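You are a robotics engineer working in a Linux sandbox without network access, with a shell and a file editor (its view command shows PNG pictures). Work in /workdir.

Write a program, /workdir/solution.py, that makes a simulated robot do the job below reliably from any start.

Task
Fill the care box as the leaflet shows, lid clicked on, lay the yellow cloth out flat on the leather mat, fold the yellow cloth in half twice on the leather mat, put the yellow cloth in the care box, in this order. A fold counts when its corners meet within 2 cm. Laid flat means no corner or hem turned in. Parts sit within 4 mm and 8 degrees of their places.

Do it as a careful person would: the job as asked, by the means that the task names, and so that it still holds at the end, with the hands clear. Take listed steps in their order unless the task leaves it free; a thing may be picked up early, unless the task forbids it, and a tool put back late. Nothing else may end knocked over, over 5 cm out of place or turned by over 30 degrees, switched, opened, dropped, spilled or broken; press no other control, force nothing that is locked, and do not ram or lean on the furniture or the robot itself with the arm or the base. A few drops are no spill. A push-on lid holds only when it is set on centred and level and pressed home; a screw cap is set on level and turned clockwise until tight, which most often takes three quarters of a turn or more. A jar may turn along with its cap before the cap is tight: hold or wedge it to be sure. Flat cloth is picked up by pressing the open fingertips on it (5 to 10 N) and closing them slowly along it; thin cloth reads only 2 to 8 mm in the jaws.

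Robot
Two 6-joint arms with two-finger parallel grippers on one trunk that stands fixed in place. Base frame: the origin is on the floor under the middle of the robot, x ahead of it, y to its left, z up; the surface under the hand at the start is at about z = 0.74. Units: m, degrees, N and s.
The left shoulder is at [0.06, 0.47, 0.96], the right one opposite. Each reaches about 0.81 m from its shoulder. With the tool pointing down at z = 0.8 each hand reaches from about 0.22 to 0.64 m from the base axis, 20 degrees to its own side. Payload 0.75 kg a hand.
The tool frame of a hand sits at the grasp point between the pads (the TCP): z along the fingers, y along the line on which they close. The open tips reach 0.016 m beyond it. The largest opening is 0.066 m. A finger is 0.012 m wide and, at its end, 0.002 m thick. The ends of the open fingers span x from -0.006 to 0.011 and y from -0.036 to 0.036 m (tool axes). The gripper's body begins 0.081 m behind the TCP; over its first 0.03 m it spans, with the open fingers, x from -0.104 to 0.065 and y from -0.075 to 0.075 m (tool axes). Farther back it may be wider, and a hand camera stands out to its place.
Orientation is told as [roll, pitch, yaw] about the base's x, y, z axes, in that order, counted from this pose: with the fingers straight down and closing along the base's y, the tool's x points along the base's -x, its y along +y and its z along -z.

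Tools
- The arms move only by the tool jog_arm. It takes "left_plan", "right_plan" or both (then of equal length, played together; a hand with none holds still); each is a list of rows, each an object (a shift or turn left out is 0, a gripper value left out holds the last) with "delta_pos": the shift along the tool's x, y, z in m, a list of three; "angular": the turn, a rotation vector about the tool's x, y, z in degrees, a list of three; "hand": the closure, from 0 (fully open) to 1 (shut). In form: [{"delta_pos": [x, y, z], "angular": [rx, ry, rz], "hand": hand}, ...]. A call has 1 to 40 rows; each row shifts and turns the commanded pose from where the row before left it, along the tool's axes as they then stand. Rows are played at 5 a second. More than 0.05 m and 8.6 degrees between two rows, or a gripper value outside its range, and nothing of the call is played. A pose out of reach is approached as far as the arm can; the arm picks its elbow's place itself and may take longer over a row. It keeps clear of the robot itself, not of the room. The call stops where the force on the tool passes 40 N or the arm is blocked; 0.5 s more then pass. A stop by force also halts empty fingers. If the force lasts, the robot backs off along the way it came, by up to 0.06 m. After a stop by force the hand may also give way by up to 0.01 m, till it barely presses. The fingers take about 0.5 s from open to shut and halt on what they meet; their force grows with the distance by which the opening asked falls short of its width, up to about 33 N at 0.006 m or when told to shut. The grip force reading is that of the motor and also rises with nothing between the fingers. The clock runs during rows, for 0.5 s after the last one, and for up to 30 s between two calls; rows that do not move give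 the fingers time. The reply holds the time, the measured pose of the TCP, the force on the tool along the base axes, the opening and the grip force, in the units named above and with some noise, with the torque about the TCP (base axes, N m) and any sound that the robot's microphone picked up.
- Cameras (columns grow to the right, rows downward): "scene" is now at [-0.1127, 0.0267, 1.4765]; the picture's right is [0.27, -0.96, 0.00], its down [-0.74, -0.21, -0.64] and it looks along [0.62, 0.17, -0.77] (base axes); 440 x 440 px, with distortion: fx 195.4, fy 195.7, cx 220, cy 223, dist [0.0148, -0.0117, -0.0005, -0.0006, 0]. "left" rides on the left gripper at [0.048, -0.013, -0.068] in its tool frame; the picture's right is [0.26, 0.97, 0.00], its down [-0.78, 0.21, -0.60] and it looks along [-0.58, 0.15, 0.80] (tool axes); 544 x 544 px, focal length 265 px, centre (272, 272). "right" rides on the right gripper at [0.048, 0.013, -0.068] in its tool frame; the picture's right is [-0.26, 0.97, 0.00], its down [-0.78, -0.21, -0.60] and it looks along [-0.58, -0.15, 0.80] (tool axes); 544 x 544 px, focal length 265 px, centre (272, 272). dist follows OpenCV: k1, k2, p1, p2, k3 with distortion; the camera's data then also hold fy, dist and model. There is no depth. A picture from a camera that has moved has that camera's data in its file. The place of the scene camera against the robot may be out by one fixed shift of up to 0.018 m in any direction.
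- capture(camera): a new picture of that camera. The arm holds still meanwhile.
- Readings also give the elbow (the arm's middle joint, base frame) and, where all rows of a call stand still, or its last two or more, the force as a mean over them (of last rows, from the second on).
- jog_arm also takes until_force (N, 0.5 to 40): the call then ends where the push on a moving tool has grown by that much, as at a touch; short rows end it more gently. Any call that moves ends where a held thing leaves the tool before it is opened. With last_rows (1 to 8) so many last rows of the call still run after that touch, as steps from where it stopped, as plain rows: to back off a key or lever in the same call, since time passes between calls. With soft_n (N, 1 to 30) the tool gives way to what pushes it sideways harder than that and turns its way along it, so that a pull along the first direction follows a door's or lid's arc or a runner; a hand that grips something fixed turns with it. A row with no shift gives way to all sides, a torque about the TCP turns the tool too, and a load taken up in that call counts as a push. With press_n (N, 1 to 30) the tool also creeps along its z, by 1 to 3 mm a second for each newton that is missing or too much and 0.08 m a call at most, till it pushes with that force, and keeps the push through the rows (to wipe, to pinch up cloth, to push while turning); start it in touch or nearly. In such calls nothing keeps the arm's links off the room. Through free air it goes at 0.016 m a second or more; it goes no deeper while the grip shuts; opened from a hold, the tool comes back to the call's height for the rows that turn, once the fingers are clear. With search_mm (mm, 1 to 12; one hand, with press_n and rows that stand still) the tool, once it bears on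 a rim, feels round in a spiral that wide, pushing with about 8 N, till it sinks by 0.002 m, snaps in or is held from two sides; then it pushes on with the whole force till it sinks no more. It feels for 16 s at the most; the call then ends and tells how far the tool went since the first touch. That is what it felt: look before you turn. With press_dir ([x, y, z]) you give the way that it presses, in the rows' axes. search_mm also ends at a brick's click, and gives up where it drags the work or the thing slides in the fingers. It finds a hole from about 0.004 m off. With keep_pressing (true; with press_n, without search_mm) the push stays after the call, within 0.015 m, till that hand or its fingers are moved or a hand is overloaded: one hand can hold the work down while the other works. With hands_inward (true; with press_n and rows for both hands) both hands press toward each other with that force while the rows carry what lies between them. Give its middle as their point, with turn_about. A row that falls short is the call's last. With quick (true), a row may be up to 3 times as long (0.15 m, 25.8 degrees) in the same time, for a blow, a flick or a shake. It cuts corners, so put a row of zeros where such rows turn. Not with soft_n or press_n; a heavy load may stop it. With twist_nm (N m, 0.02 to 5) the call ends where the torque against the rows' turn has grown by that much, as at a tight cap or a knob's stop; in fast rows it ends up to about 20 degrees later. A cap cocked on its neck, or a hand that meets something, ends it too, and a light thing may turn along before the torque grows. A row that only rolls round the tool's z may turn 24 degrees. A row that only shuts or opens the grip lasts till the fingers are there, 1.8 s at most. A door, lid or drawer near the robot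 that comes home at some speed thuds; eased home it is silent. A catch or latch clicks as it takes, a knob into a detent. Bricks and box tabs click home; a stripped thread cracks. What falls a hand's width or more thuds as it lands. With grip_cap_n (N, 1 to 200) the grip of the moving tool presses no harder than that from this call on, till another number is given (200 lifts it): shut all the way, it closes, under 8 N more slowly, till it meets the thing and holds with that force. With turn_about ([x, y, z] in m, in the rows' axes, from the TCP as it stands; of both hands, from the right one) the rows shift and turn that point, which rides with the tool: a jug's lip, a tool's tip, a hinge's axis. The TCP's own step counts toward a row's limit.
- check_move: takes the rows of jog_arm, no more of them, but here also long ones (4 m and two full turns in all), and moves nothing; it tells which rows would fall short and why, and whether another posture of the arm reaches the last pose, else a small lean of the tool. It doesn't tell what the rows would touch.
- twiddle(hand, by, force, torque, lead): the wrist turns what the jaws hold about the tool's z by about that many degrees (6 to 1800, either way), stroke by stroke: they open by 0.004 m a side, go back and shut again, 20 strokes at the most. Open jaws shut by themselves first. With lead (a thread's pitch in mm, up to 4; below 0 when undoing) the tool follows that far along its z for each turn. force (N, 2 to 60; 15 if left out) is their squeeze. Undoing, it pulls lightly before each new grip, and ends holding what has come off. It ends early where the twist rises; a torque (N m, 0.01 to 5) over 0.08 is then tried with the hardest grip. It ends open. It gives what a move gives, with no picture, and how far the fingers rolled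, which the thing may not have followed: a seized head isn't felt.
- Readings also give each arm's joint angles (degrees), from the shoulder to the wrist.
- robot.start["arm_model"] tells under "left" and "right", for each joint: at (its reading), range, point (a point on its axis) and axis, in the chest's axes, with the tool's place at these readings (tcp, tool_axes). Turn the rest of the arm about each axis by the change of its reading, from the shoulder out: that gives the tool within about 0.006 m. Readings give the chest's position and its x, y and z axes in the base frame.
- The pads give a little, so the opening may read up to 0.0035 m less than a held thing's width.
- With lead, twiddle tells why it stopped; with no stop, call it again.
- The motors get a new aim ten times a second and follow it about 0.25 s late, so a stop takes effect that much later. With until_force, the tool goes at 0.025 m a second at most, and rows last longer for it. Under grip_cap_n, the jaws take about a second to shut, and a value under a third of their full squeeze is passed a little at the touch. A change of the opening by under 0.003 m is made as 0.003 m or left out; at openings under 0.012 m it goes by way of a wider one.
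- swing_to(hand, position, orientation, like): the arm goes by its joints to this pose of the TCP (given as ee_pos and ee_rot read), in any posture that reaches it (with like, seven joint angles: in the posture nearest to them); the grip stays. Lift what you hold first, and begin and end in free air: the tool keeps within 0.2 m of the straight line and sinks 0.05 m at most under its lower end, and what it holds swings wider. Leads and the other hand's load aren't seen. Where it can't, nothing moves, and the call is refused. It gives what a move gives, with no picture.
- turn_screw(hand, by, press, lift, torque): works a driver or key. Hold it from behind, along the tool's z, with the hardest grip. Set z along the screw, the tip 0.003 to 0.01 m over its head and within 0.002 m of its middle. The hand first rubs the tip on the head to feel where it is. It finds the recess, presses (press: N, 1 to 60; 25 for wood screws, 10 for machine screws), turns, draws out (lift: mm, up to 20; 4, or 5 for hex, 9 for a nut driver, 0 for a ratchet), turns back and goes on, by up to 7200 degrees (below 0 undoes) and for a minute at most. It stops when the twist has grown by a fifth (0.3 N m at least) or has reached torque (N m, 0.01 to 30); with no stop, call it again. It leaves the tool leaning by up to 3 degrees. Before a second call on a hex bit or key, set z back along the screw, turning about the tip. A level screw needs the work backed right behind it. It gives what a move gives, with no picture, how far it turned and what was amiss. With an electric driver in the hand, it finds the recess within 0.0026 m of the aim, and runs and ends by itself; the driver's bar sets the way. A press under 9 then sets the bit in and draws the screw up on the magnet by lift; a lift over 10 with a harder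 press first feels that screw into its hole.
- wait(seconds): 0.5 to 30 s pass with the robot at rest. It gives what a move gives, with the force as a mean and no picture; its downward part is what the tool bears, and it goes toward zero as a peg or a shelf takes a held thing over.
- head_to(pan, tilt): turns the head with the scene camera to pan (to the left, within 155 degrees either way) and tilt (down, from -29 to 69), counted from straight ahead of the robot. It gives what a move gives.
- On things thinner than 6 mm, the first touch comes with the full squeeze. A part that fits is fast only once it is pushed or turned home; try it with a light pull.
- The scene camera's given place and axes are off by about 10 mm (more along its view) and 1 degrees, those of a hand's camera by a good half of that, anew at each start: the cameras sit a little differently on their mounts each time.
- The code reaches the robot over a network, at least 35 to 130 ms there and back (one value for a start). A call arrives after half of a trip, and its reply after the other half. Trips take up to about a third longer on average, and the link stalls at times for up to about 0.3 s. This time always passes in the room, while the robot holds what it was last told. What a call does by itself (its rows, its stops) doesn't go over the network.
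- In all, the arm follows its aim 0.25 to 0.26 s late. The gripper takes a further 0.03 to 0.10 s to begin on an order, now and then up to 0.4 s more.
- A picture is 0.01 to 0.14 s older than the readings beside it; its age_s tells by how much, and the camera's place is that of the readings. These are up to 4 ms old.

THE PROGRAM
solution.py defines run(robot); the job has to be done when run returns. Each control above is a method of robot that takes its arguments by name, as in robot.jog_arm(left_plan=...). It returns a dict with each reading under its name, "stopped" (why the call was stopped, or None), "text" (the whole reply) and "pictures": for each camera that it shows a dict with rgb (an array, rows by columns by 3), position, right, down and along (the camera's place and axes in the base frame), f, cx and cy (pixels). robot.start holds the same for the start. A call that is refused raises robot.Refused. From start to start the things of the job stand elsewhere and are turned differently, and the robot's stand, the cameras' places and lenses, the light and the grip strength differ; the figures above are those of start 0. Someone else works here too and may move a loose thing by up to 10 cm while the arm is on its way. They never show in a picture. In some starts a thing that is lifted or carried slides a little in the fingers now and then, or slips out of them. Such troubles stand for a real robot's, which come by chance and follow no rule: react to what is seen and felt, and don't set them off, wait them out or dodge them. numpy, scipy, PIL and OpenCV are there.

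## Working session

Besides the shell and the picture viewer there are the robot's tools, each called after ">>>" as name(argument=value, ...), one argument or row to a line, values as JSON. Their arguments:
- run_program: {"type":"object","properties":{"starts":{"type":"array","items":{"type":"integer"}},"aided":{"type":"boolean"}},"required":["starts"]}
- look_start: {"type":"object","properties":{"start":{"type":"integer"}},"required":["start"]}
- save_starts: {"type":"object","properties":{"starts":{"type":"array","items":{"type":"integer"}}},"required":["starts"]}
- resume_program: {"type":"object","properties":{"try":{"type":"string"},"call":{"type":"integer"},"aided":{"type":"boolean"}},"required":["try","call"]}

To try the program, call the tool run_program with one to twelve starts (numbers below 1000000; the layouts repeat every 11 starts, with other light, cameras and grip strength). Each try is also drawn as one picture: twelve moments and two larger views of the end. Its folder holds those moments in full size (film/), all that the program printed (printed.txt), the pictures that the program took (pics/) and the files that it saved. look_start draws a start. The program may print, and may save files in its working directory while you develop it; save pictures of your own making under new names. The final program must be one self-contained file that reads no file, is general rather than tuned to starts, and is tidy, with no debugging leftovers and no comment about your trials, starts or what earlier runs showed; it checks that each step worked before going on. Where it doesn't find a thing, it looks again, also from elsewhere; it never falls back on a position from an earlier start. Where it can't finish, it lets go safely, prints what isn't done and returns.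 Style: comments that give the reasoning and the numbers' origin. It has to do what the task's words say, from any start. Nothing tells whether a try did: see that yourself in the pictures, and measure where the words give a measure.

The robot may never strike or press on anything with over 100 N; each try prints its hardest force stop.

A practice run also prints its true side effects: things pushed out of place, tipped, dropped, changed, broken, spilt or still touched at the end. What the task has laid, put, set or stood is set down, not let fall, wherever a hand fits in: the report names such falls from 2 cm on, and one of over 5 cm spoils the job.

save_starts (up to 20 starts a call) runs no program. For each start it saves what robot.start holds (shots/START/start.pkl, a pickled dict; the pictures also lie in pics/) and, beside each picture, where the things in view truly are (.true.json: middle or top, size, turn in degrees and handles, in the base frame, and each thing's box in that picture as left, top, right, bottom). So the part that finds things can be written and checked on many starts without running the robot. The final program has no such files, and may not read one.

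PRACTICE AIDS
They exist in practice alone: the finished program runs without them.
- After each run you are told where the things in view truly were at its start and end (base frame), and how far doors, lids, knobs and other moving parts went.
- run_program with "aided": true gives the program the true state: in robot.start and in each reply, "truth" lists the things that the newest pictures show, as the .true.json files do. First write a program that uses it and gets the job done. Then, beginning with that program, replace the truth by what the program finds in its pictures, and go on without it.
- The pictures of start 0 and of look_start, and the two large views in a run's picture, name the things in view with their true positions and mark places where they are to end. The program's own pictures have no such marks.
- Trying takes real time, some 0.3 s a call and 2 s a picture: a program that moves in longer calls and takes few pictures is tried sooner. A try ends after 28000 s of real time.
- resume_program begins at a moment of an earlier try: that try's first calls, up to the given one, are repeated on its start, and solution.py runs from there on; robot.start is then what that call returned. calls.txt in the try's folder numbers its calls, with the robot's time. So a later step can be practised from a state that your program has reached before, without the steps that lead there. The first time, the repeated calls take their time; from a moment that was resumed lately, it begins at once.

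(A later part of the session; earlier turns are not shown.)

View /workdir/dev/m.png

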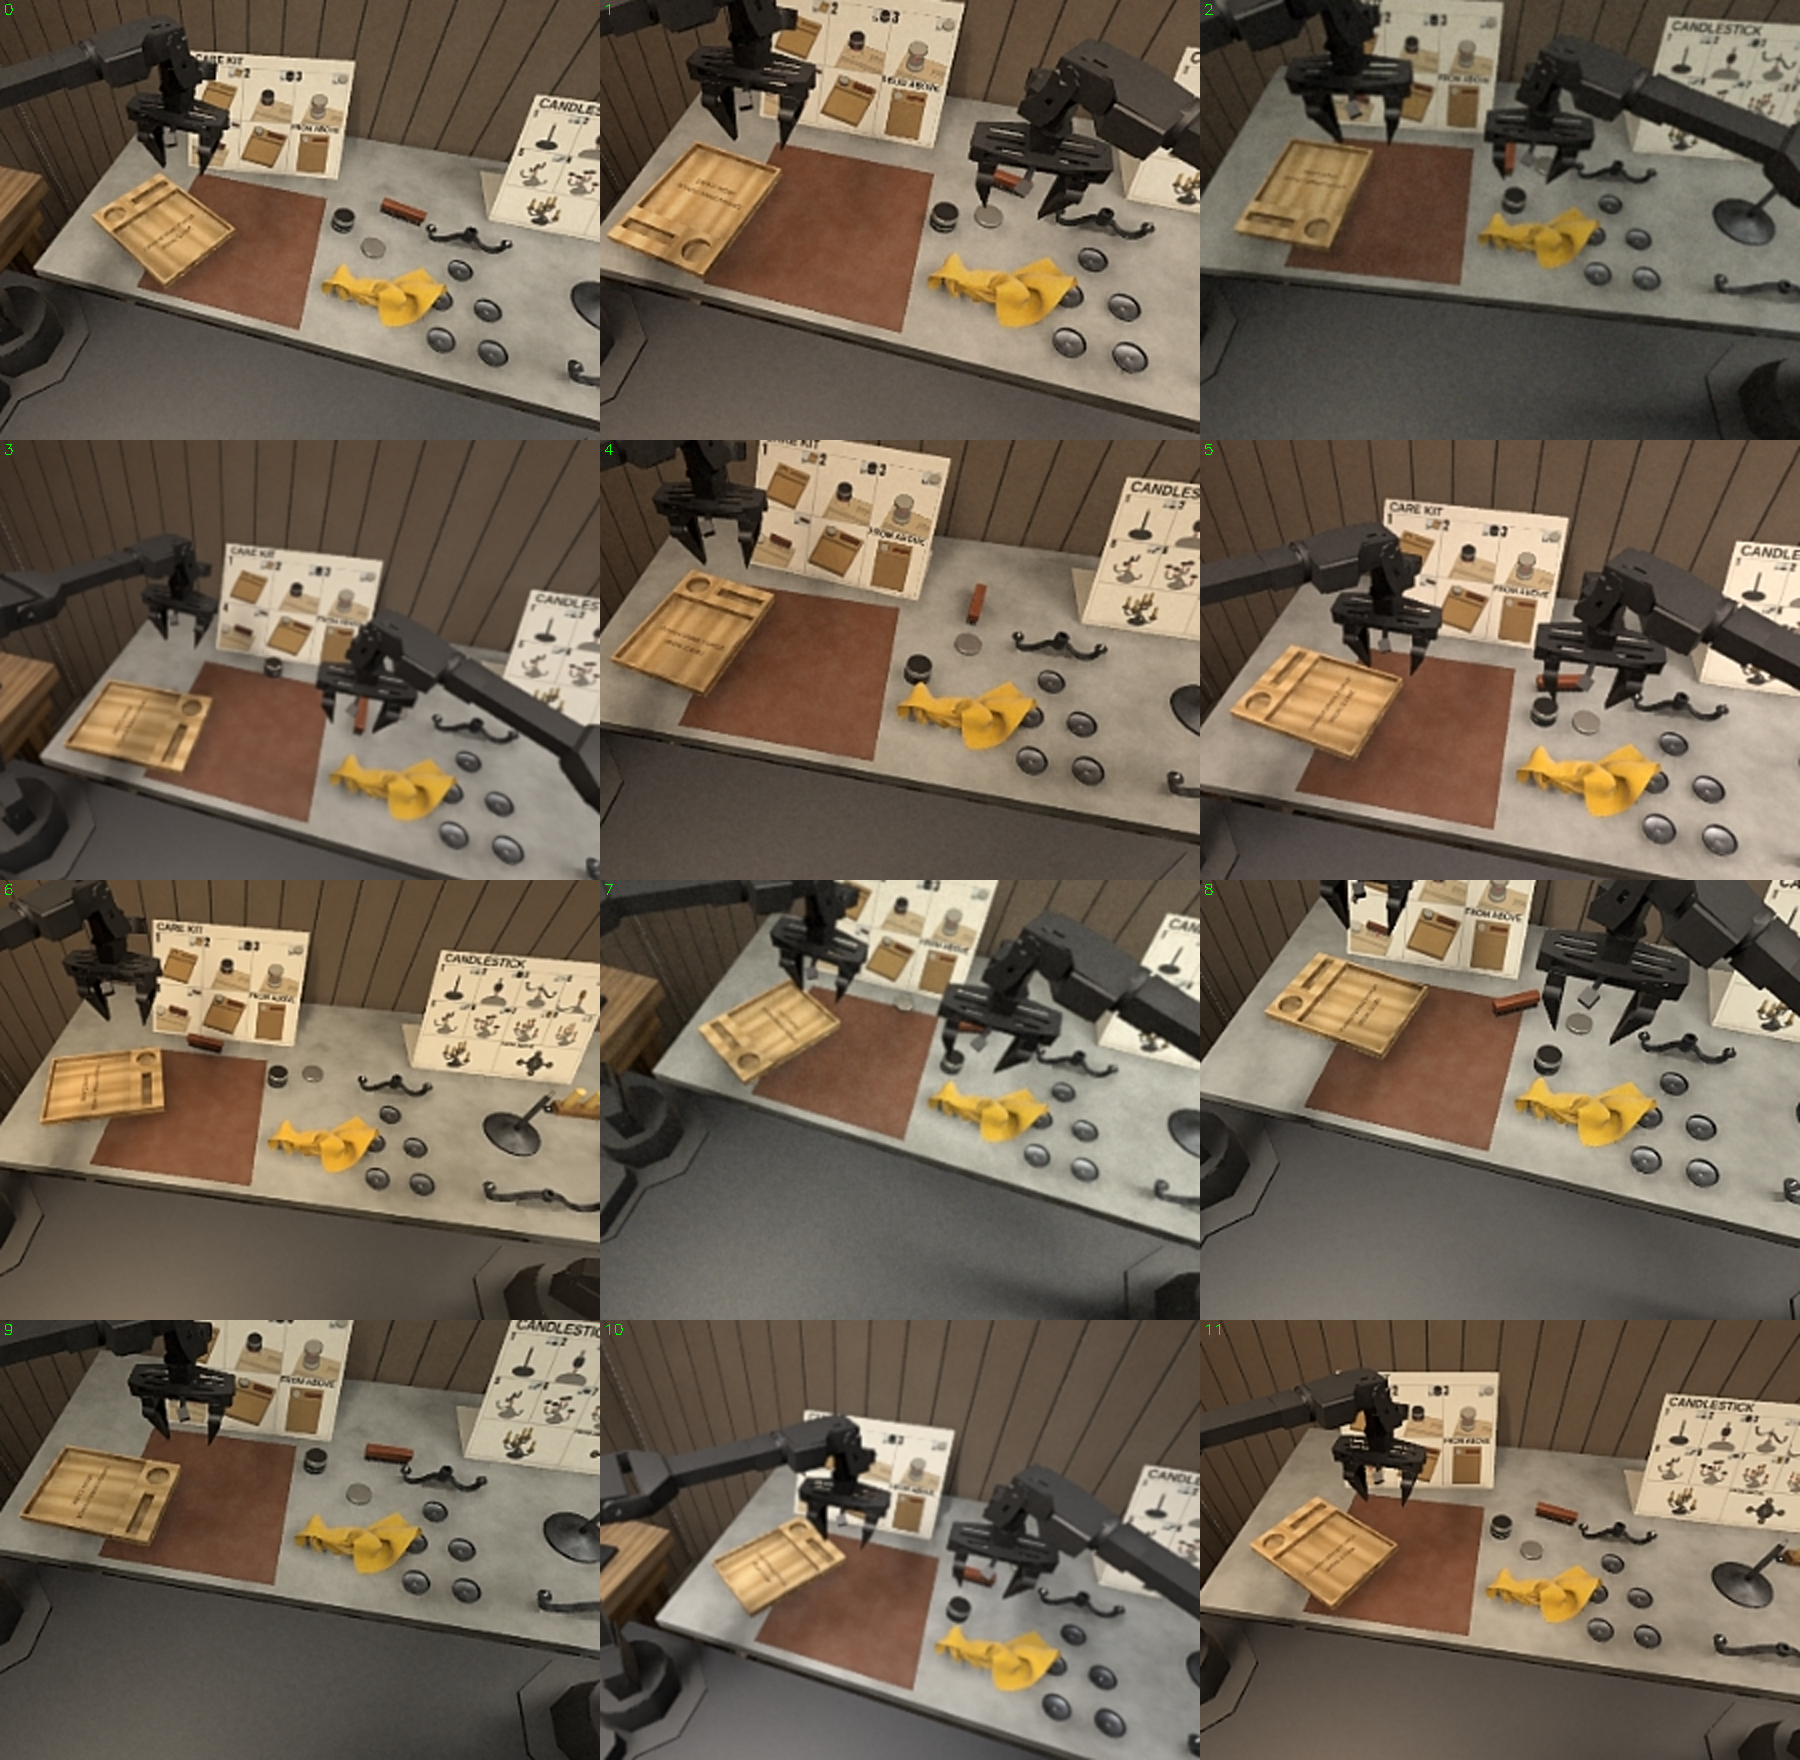

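View /workdir/dev/m2.png

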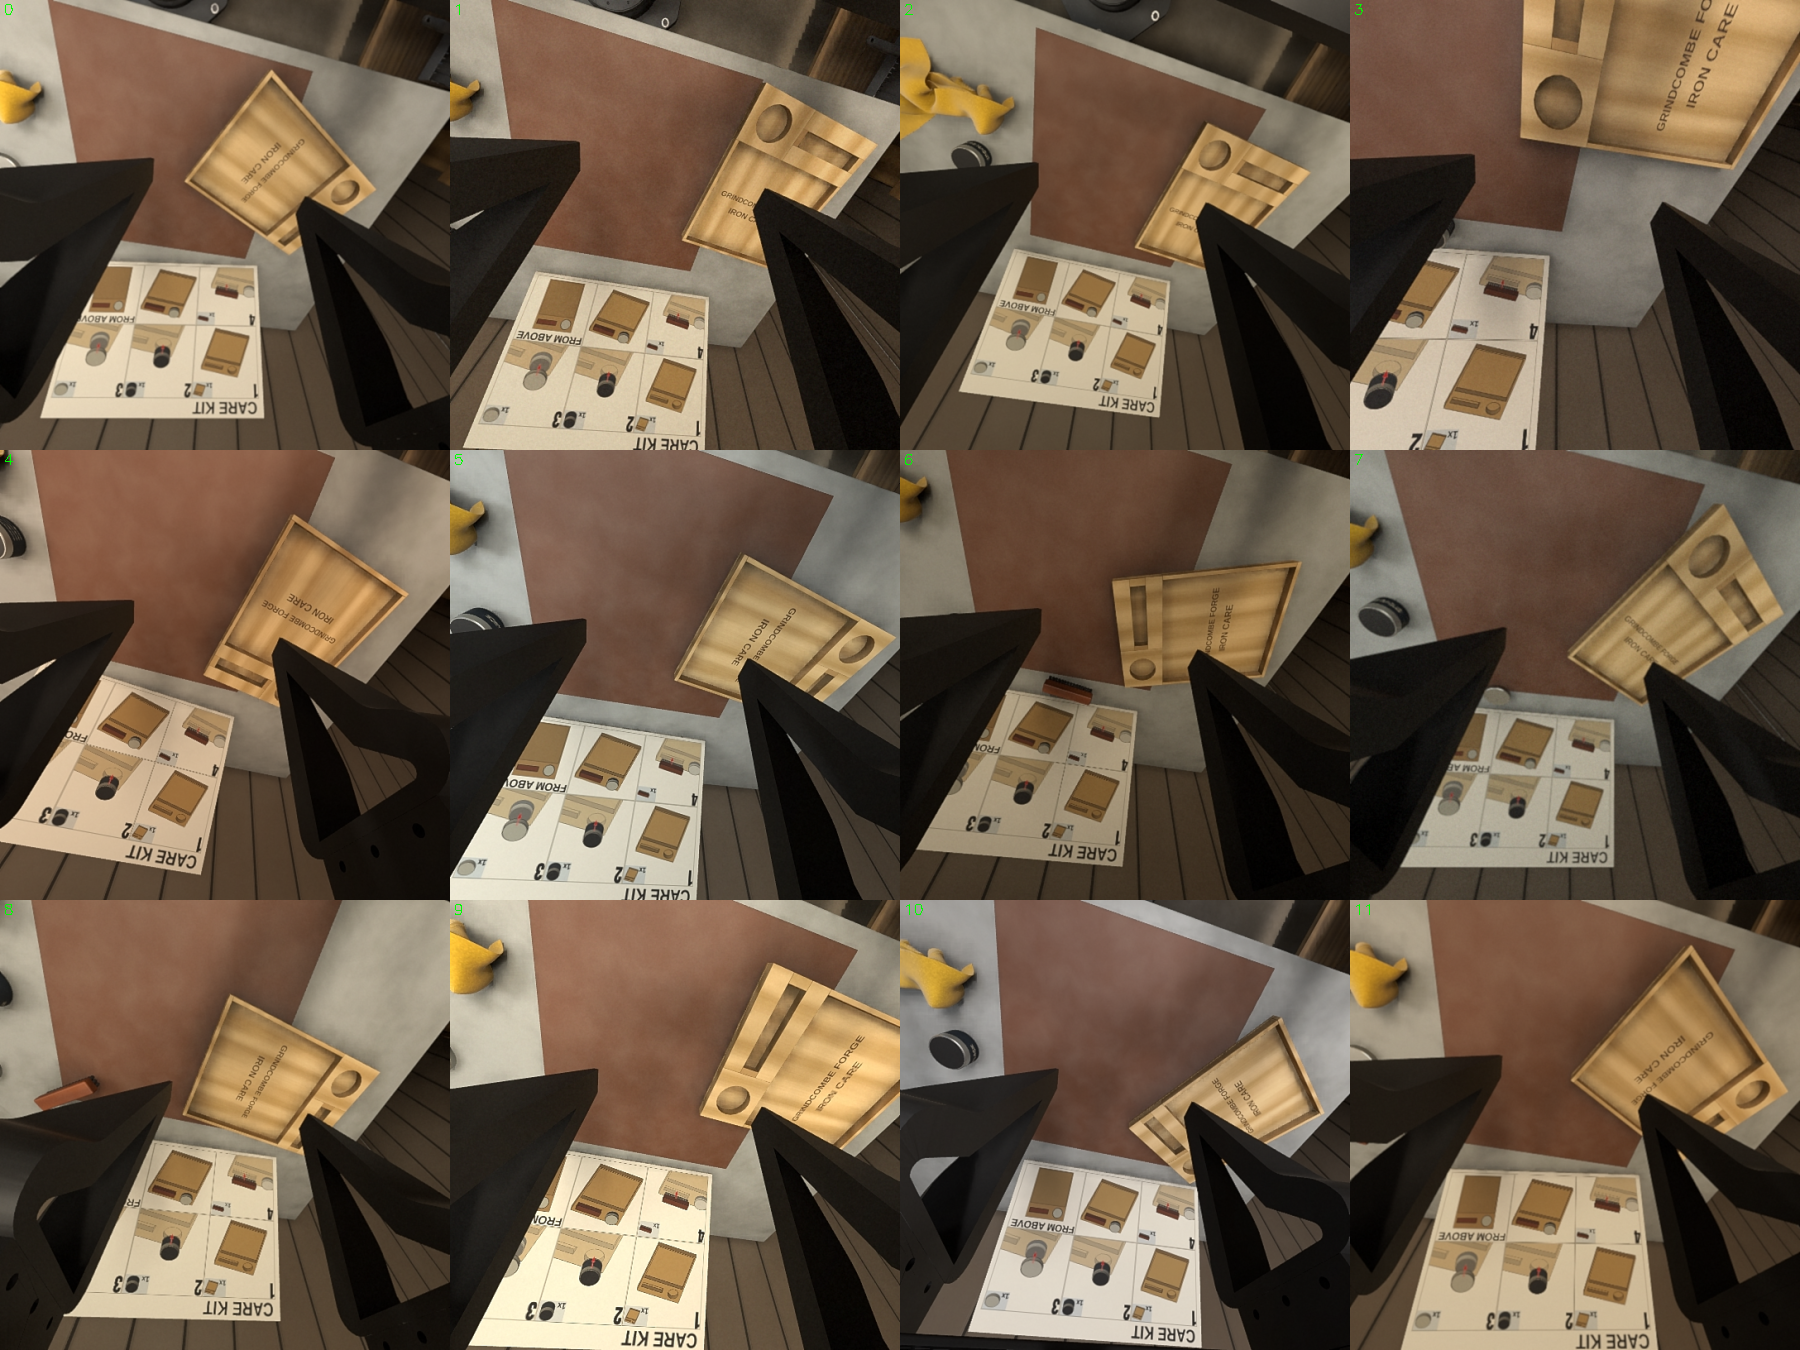

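View /workdir/dev/m3.png

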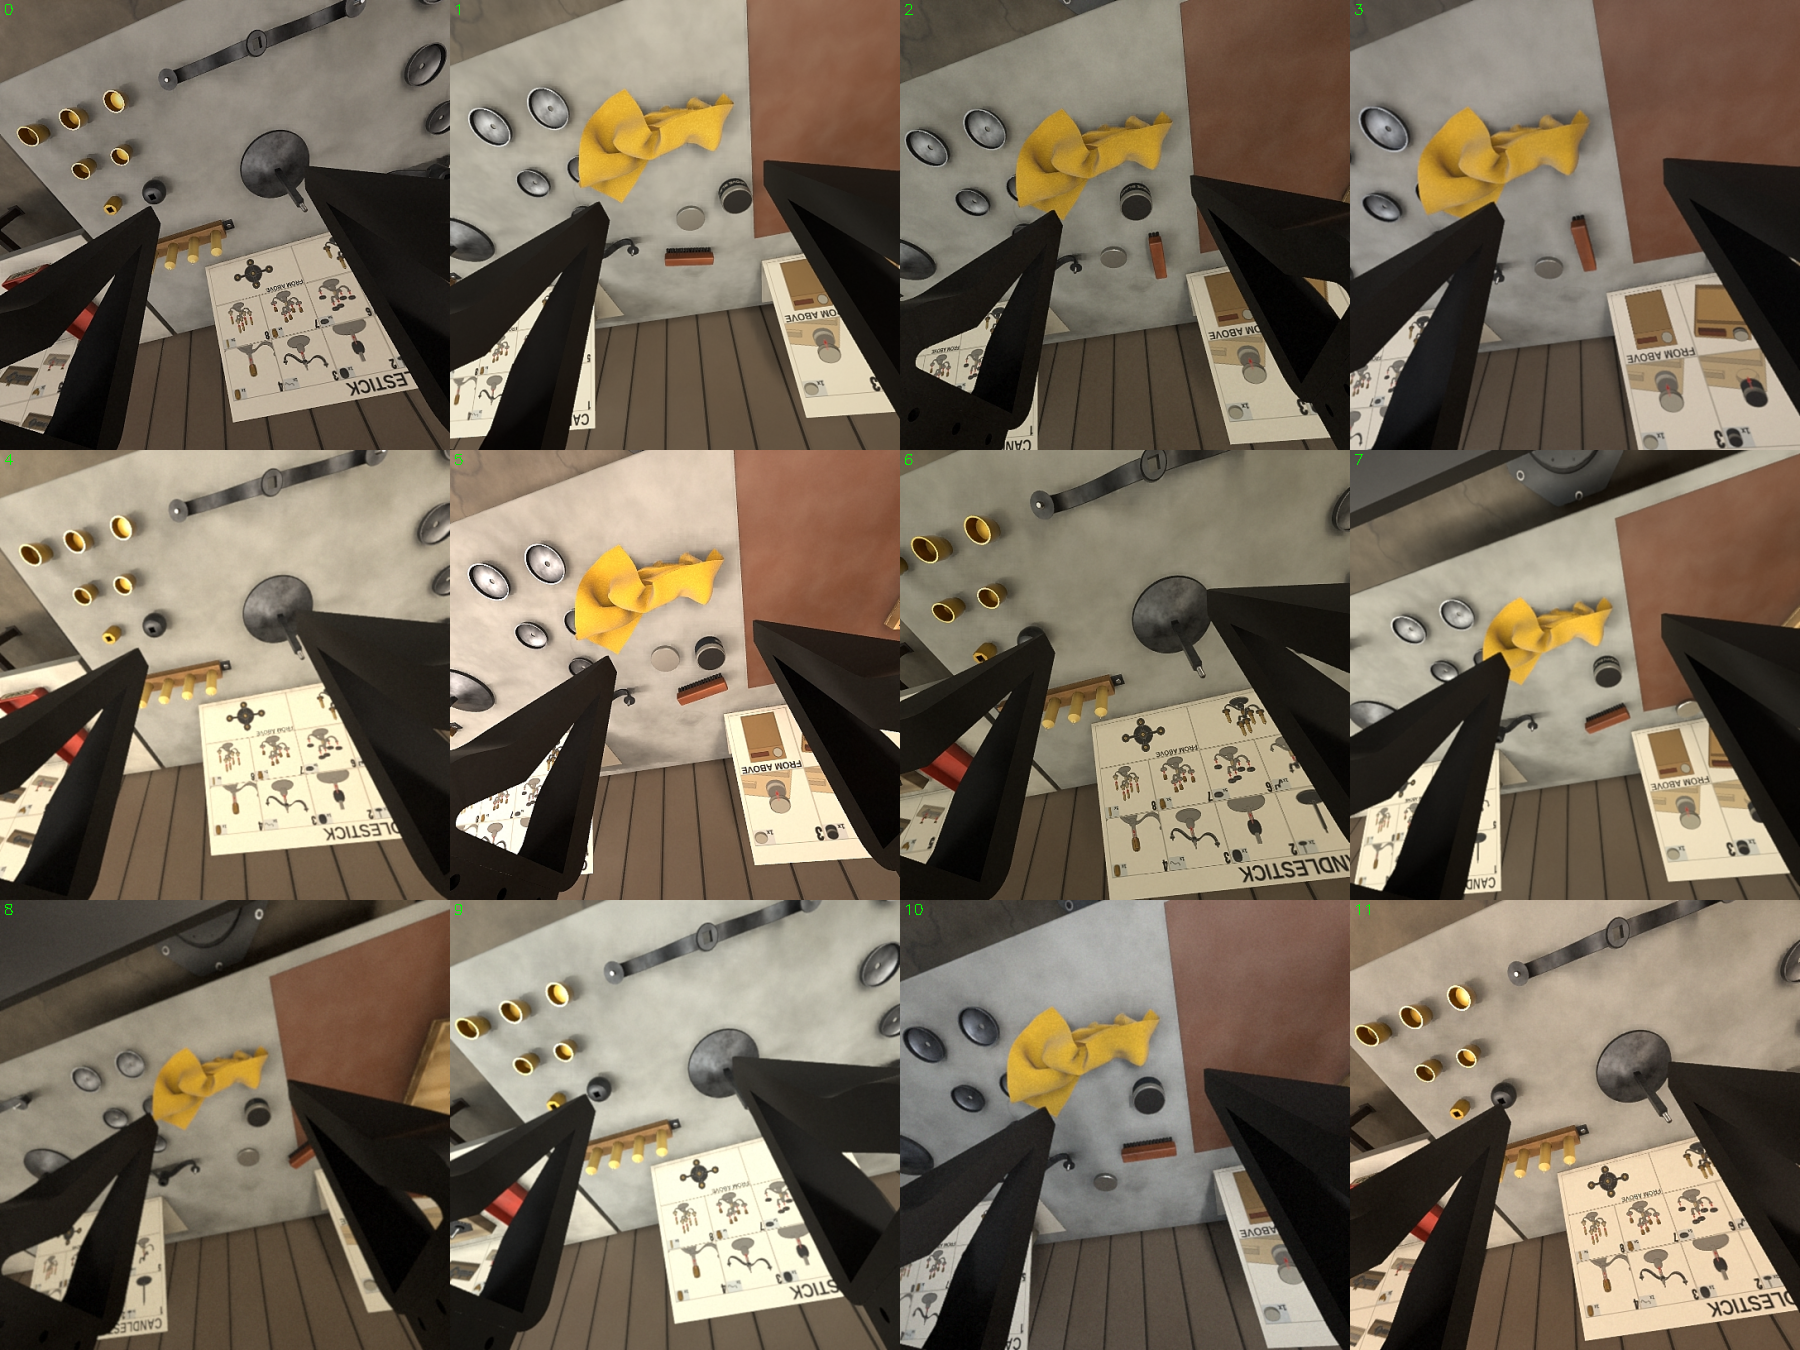

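```bash
cd /workdir; python3 -c "
import json,pickle,numpy as np
np.set_printoptions(precision=4,suppress=True,linewidth=200)
for i in range(20):
    t=json.load(open(f'shots/{i}/pics/000_scene.true.json'))['things']
    print('---',i)
    for o in t:
        if o['name'] in('care box','polish tin','polish brush','polish tin lid','leather mat'):
            print('  ',o['name'],o.get('centre',o.get('top')),o['size'],o['yaw'],o.get('tilt'),o.get('foot_top_z'))
        if o['name']=='yellow cloth': print('   cloth',o['centre'],o['own_corners'],o['lies_open'])
"
```

```text
--- 0
   care box [0.435, 0.39, 0.753] [0.216, 0.29, 0.022] -28.0 1 [0.74, 0.766]
   polish tin [0.567, -0.036, 0.759] [0.052, 0.052, 0.038] -91.0 0 [0.74, 0.778]
   polish brush [0.638, -0.175, 0.757] [0.106, 0.024, 0.035] 77.0 0 [0.74, 0.775]
   polish tin lid [0.513, -0.116, 0.745] [0.057, 0.057, 0.011] -83.0 0 [0.74, 0.751]
   cloth [0.389, -0.132, 0.758] [[0.358, -0.022, 0.741], [0.364, -0.124, 0.741], [0.49, -0.228, 0.741], [0.319, -0.151, 0.741]] 0.24
   leather mat [0.455, 0.195, 0.742] [0.36, 0.386] -90.0 None None
   care box [0.418, 0.357, 0.747] [0.2, 0.2] -28.0 None None
--- 1
   care box [0.425, 0.459, 0.752] [0.216, 0.29, 0.022] 81.0 1 [0.74, 0.764]
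   polish tin [0.517, -0.023, 0.759] [0.052, 0.052, 0.038] -69.0 0 [0.74, 0.778]
   polish brush [0.651, -0.134, 0.757] [0.106, 0.024, 0.035] 77.0 0 [0.74, 0.775]
   polish tin lid [0.557, -0.11, 0.745] [0.057, 0.057, 0.011] 173.0 0 [0.74, 0.751]
   cloth [0.389, -0.132, 0.758] [[0.358, -0.022, 0.741], [0.364, -0.124, 0.741], [0.49, -0.229, 0.741], [0.319, -0.151, 0.741]] 0.24
   leather mat [0.455, 0.195, 0.742] [0.36, 0.386] -90.0 None None
   care box [0.461, 0.453, 0.746] [0.2, 0.2] 81.0 None None
--- 2
   care box [0.457, 0.382, 0.753] [0.216, 0.29, 0.022] 84.0 1 [0.74, 0.766]
   polish tin [0.476, -0.088, 0.759] [0.052, 0.052, 0.038] -104.0 0 [0.74, 0.778]
   polish brush [0.615, -0.075, 0.757] [0.106, 0.024, 0.035] -3.0 0 [0.74, 0.775]
   polish tin lid [0.607, -0.167, 0.745] [0.057, 0.057, 0.011] 68.0 0 [0.74, 0.751]
   cloth [0.389, -0.132, 0.758] [[0.358, -0.022, 0.741], [0.364, -0.124, 0.741], [0.49, -0.229, 0.741], [0.319, -0.151, 0.741]] 0.24
   leather mat [0.455, 0.195, 0.742] [0.36, 0.386] -90.0 None None
   care box [0.494, 0.378, 0.747] [0.2, 0.2] 84.0 None None
--- 3
   care box [0.387, 0.442, 0.752] [0.216, 0.29, 0.022] -178.0 1 [0.74, 0.765]
   polish tin [0.661, 0.179, 0.76] [0.052, 0.052, 0.038] -9.0 3 [0.74, 0.781]
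   polish brush [0.559, -0.066, 0.757] [0.106, 0.024, 0.035] -2.0 0 [0.74, 0.775]
   polish tin lid [0.614, -0.151, 0.745] [0.057, 0.057, 0.011] 100.0 0 [0.74, 0.751]
   cloth [0.389, -0.132, 0.758] [[0.358, -0.022, 0.741], [0.364, -0.124, 0.741], [0.49, -0.228, 0.741], [0.319, -0.151, 0.741]] 0.24
   leather mat [0.455, 0.195, 0.742] [0.36, 0.386] -90.0 None None
   care box [0.385, 0.479, 0.746] [0.2, 0.2] -178.0 None None
--- 4
   care box [0.489, 0.428, 0.752] [0.216, 0.29, 0.022] -101.0 1 [0.74, 0.765]
   polish tin [0.465, -0.044, 0.759] [0.052, 0.052, 0.038] -2.0 0 [0.74, 0.778]
   polish brush [0.68, -0.155, 0.757] [0.106, 0.024, 0.035] -9.0 0 [0.74, 0.775]
   polish tin lid [0.568, -0.142, 0.745] [0.057, 0.057, 0.011] 91.0 0 [0.74, 0.751]
   cloth [0.389, -0.132, 0.758] [[0.358, -0.022, 0.741], [0.364, -0.124, 0.741], [0.49, -0.229, 0.741], [0.319, -0.151, 0.741]] 0.24
   leather mat [0.455, 0.195, 0.742] [0.36, 0.386] -90.0 None None
   care box [0.453, 0.435, 0.746] [0.2, 0.2] -101.0 None None
--- 5
   care box [0.471, 0.415, 0.753] [0.216, 0.29, 0.022] -11.0 1 [0.74, 0.765]
   polish tin [0.521, -0.056, 0.759] [0.052, 0.052, 0.038] 172.0 0 [0.74, 0.778]
   polish brush [0.608, -0.087, 0.757] [0.106, 0.024, 0.035] 102.0 0 [0.74, 0.775]
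   polish tin lid [0.522, -0.142, 0.745] [0.057, 0.057, 0.011] 95.0 0 [0.74, 0.751]
   cloth [0.389, -0.132, 0.758] [[0.358, -0.022, 0.741], [0.364, -0.124, 0.741], [0.49, -0.228, 0.741], [0.319, -0.151, 0.741]] 0.24
   leather mat [0.455, 0.195, 0.742] [0.36, 0.386] -90.0 None None
   care box [0.464, 0.378, 0.747] [0.2, 0.2] -11.0 None None
--- 6
   care box [0.489, 0.421, 0.753] [0.216, 0.29, 0.022] -162.0 1 [0.74, 0.765]
   polish tin [0.576, -0.02, 0.759] [0.052, 0.052, 0.038] -97.0 0 [0.74, 0.778]
   polish brush [0.676, 0.196, 0.757] [0.106, 0.024, 0.035] -101.0 0 [0.74, 0.775]
   polish tin lid [0.616, -0.114, 0.745] [0.057, 0.057, 0.011] -123.0 0 [0.74, 0.751]
   cloth [0.389, -0.132, 0.758] [[0.358, -0.022, 0.741], [0.364, -0.124, 0.741], [0.49, -0.229, 0.741], [0.319, -0.151, 0.741]] 0.24
   leather mat [0.455, 0.195, 0.742] [0.36, 0.386] -90.0 None None
   care box [0.478, 0.456, 0.746] [0.2, 0.2] -162.0 None None
--- 7
   care box [0.454, 0.416, 0.753] [0.216, 0.29, 0.022] 59.0 1 [0.74, 0.765]
   polish tin [0.493, -0.046, 0.759] [0.052, 0.052, 0.038] -85.0 0 [0.74, 0.778]
   polish brush [0.628, -0.075, 0.757] [0.106, 0.024, 0.035] -74.0 0 [0.74, 0.775]
   polish tin lid [0.661, 0.113, 0.747] [0.057, 0.057, 0.011] 31.0 3 [0.739, 0.754]
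   cloth [0.389, -0.132, 0.758] [[0.358, -0.022, 0.741], [0.364, -0.124, 0.741], [0.49, -0.229, 0.741], [0.319, -0.151, 0.741]] 0.24
   leather mat [0.455, 0.195, 0.742] [0.36, 0.386] -90.0 None None
   care box [0.486, 0.397, 0.747] [0.2, 0.2] 59.0 None None
--- 8
   care box [0.537, 0.444, 0.753] [0.216, 0.29, 0.022] -9.0 1 [0.74, 0.766]
   polish tin [0.483, -0.009, 0.759] [0.052, 0.052, 0.038] 81.0 0 [0.74, 0.778]
   polish brush [0.625, 0.081, 0.759] [0.106, 0.024, 0.035] 124.0 0 [0.742, 0.777]
   polish tin lid [0.615, -0.061, 0.745] [0.057, 0.057, 0.011] -85.0 0 [0.74, 0.751]
   cloth [0.389, -0.082, 0.758] [[0.358, 0.028, 0.741], [0.364, -0.074, 0.741], [0.49, -0.179, 0.741], [0.319, -0.101, 0.741]] 0.24
   leather mat [0.455, 0.245, 0.742] [0.36, 0.386] -90.0 None None
   care box [0.531, 0.408, 0.747] [0.2, 0.2] -9.0 None None
--- 9
   care box [0.414, 0.419, 0.753] [0.216, 0.29, 0.022] 177.0 1 [0.74, 0.765]
   polish tin [0.59, -0.036, 0.759] [0.052, 0.052, 0.038] -91.0 0 [0.74, 0.778]
   polish brush [0.645, -0.203, 0.757] [0.106, 0.024, 0.035] -90.0 0 [0.74, 0.775]
   polish tin lid [0.522, -0.143, 0.745] [0.057, 0.057, 0.011] 49.0 0 [0.74, 0.751]
   cloth [0.389, -0.132, 0.758] [[0.358, -0.022, 0.741], [0.364, -0.124, 0.741], [0.49, -0.229, 0.741], [0.319, -0.151, 0.741]] 0.24
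   leather mat [0.455, 0.195, 0.742] [0.36, 0.386] -90.0 None None
   care box [0.416, 0.456, 0.746] [0.2, 0.2] 177.0 None None
--- 10
   care box [0.491, 0.42, 0.753] [0.216, 0.29, 0.022] -123.0 1 [0.74, 0.765]
   polish tin [0.479, -0.052, 0.759] [0.052, 0.052, 0.038] 141.0 0 [0.74, 0.778]
   polish brush [0.599, -0.077, 0.757] [0.106, 0.024, 0.035] -94.0 0 [0.74, 0.775]
   polish tin lid [0.688, -0.198, 0.745] [0.057, 0.057, 0.011] -65.0 0 [0.74, 0.751]
   cloth [0.389, -0.132, 0.758] [[0.358, -0.022, 0.741], [0.364, -0.124, 0.741], [0.49, -0.229, 0.741], [0.319, -0.151, 0.741]] 0.24
   leather mat [0.455, 0.195, 0.742] [0.36, 0.386] -90.0 None None
   care box [0.46, 0.441, 0.746] [0.2, 0.2] -123.0 None None
--- 11
   care box [0.435, 0.389, 0.753] [0.216, 0.29, 0.022] -28.0 1 [0.74, 0.766]
   polish tin [0.567, -0.036, 0.759] [0.052, 0.052, 0.038] -91.0 0 [0.74, 0.778]
   polish brush [0.638, -0.176, 0.757] [0.106, 0.024, 0.035] 76.0 0 [0.74, 0.775]
   polish tin lid [0.513, -0.116, 0.745] [0.057, 0.057, 0.011] -83.0 0 [0.74, 0.751]
   cloth [0.389, -0.132, 0.758] [[0.358, -0.022, 0.741], [0.364, -0.124, 0.741], [0.49, -0.229, 0.741], [0.319, -0.151, 0.741]] 0.24
   leather mat [0.455, 0.195, 0.742] [0.36, 0.386] -90.0 None None
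   care box [0.418, 0.357, 0.747] [0.2, 0.2] -28.0 None None
--- 12
   care box [0.425, 0.459, 0.752] [0.216, 0.29, 0.022] 81.0 1 [0.74, 0.764]
   polish tin [0.517, -0.023, 0.759] [0.052, 0.052, 0.038] -69.0 0 [0.74, 0.778]
   polish brush [0.651, -0.134, 0.757] [0.106, 0.024, 0.035] 77.0 0 [0.74, 0.775]
   polish tin lid [0.557, -0.11, 0.745] [0.057, 0.057, 0.011] 173.0 0 [0.74, 0.751]
   cloth [0.389, -0.132, 0.758] [[0.358, -0.022, 0.741], [0.364, -0.124, 0.741], [0.49, -0.229, 0.741], [0.319, -0.151, 0.741]] 0.24
   leather mat [0.455, 0.195, 0.742] [0.36, 0.386] -90.0 None None
   care box [0.461, 0.453, 0.746] [0.2, 0.2] 81.0 None None
--- 13
   care box [0.457, 0.382, 0.753] [0.216, 0.29, 0.022] 84.0 1 [0.74, 0.766]
   polish tin [0.476, -0.088, 0.759] [0.052, 0.052, 0.038] -104.0 0 [0.74, 0.778]
   polish brush [0.615, -0.075, 0.757] [0.106, 0.024, 0.035] -3.0 0 [0.74, 0.775]
   polish tin lid [0.607, -0.167, 0.745] [0.057, 0.057, 0.011] 68.0 0 [0.74, 0.751]
   cloth [0.389, -0.132, 0.758] [[0.358, -0.022, 0.741], [0.364, -0.124, 0.741], [0.49, -0.229, 0.741], [0.319, -0.151, 0.741]] 0.24
   leather mat [0.455, 0.195, 0.742] [0.36, 0.386] -90.0 None None
   care box [0.494, 0.378, 0.747] [0.2, 0.2] 84.0 None None
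--- 14
   care box [0.387, 0.442, 0.752] [0.216, 0.29, 0.022] -178.0 1 [0.74, 0.765]
   polish tin [0.661, 0.179, 0.76] [0.052, 0.052, 0.038] -9.0 3 [0.74, 0.781]
   polish brush [0.559, -0.066, 0.757] [0.106, 0.024, 0.035] -2.0 0 [0.74, 0.775]
   polish tin lid [0.614, -0.151, 0.745] [0.057, 0.057, 0.011] 100.0 0 [0.74, 0.751]
   cloth [0.389, -0.132, 0.758] [[0.358, -0.022, 0.741], [0.364, -0.124, 0.741], [0.49, -0.229, 0.741], [0.319, -0.151, 0.741]] 0.24
   leather mat [0.455, 0.195, 0.742] [0.36, 0.386] -90.0 None None
   care box [0.385, 0.479, 0.746] [0.2, 0.2] -178.0 None None
--- 15
   care box [0.489, 0.428, 0.752] [0.216, 0.29, 0.022] -101.0 1 [0.74, 0.765]
   polish tin [0.465, -0.044, 0.759] [0.052, 0.052, 0.038] -2.0 0 [0.74, 0.778]
   polish brush [0.68, -0.155, 0.757] [0.106, 0.024, 0.035] -9.0 0 [0.74, 0.775]
   polish tin lid [0.568, -0.142, 0.745] [0.057, 0.057, 0.011] 91.0 0 [0.74, 0.751]
   cloth [0.389, -0.132, 0.758] [[0.358, -0.022, 0.741], [0.364, -0.124, 0.741], [0.49, -0.229, 0.741], [0.319, -0.151, 0.741]] 0.24
   leather mat [0.455, 0.195, 0.742] [0.36, 0.386] -90.0 None None
   care box [0.453, 0.435, 0.746] [0.2, 0.2] -101.0 None None
--- 16
   care box [0.472, 0.415, 0.753] [0.216, 0.29, 0.022] -11.0 1 [0.74, 0.765]
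   polish tin [0.521, -0.056, 0.759] [0.052, 0.052, 0.038] 172.0 0 [0.74, 0.778]
   polish brush [0.608, -0.088, 0.757] [0.106, 0.024, 0.035] 102.0 0 [0.74, 0.775]
   polish tin lid [0.521, -0.142, 0.745] [0.057, 0.057, 0.011] 95.0 0 [0.74, 0.751]
   cloth [0.389, -0.132, 0.758] [[0.358, -0.022, 0.741], [0.364, -0.124, 0.741], [0.49, -0.229, 0.741], [0.319, -0.151, 0.741]] 0.24
   leather mat [0.455, 0.195, 0.742] [0.36, 0.386] -90.0 None None
   care box [0.465, 0.378, 0.747] [0.2, 0.2] -11.0 None None
--- 17
   care box [0.489, 0.421, 0.753] [0.216, 0.29, 0.022] -162.0 1 [0.74, 0.765]
   polish tin [0.576, -0.02, 0.759] [0.052, 0.052, 0.038] -97.0 0 [0.74, 0.778]
   polish brush [0.676, 0.196, 0.757] [0.106, 0.024, 0.035] -101.0 0 [0.74, 0.775]
   polish tin lid [0.616, -0.114, 0.745] [0.057, 0.057, 0.011] -123.0 0 [0.74, 0.751]
   cloth [0.389, -0.132, 0.758] [[0.358, -0.022, 0.741], [0.364, -0.124, 0.741], [0.49, -0.229, 0.741], [0.319, -0.151, 0.741]] 0.24
   leather mat [0.455, 0.195, 0.742] [0.36, 0.386] -90.0 None None
   care box [0.478, 0.456, 0.746] [0.2, 0.2] -162.0 None None
--- 18
   care box [0.454, 0.416, 0.753] [0.216, 0.29, 0.022] 59.0 1 [0.74, 0.765]
   polish tin [0.493, -0.046, 0.759] [0.052, 0.052, 0.038] -85.0 0 [0.74, 0.778]
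   polish brush [0.628, -0.075, 0.757] [0.106, 0.024, 0.035] -74.0 0 [0.74, 0.775]
   polish tin lid [0.661, 0.113, 0.747] [0.057, 0.057, 0.011] 31.0 3 [0.739, 0.754]
   cloth [0.389, -0.132, 0.758] [[0.358, -0.022, 0.741], [0.364, -0.124, 0.741], [0.49, -0.229, 0.741], [0.319, -0.151, 0.741]] 0.24
   leather mat [0.455, 0.195, 0.742] [0.36, 0.386] -90.0 None None
   care box [0.486, 0.397, 0.747] [0.2, 0.2] 59.0 None None
--- 19
   care box [0.537, 0.444, 0.753] [0.216, 0.29, 0.022] -9.0 1 [0.74, 0.766]
   polish tin [0.483, -0.009, 0.759] [0.052, 0.052, 0.038] 81.0 0 [0.74, 0.778]
   polish brush [0.625, 0.082, 0.759] [0.106, 0.024, 0.035] 124.0 0 [0.742, 0.777]
   polish tin lid [0.615, -0.06, 0.745] [0.057, 0.057, 0.011] -85.0 0 [0.74, 0.751]
   cloth [0.389, -0.082, 0.758] [[0.358, 0.028, 0.741], [0.364, -0.074, 0.741], [0.49, -0.178, 0.741], [0.319, -0.101, 0.741]] 0.24
   leather mat [0.455, 0.245, 0.742] [0.36, 0.386] -90.0 None None
   care box [0.531, 0.408, 0.747] [0.2, 0.2] -9.0 None None
```

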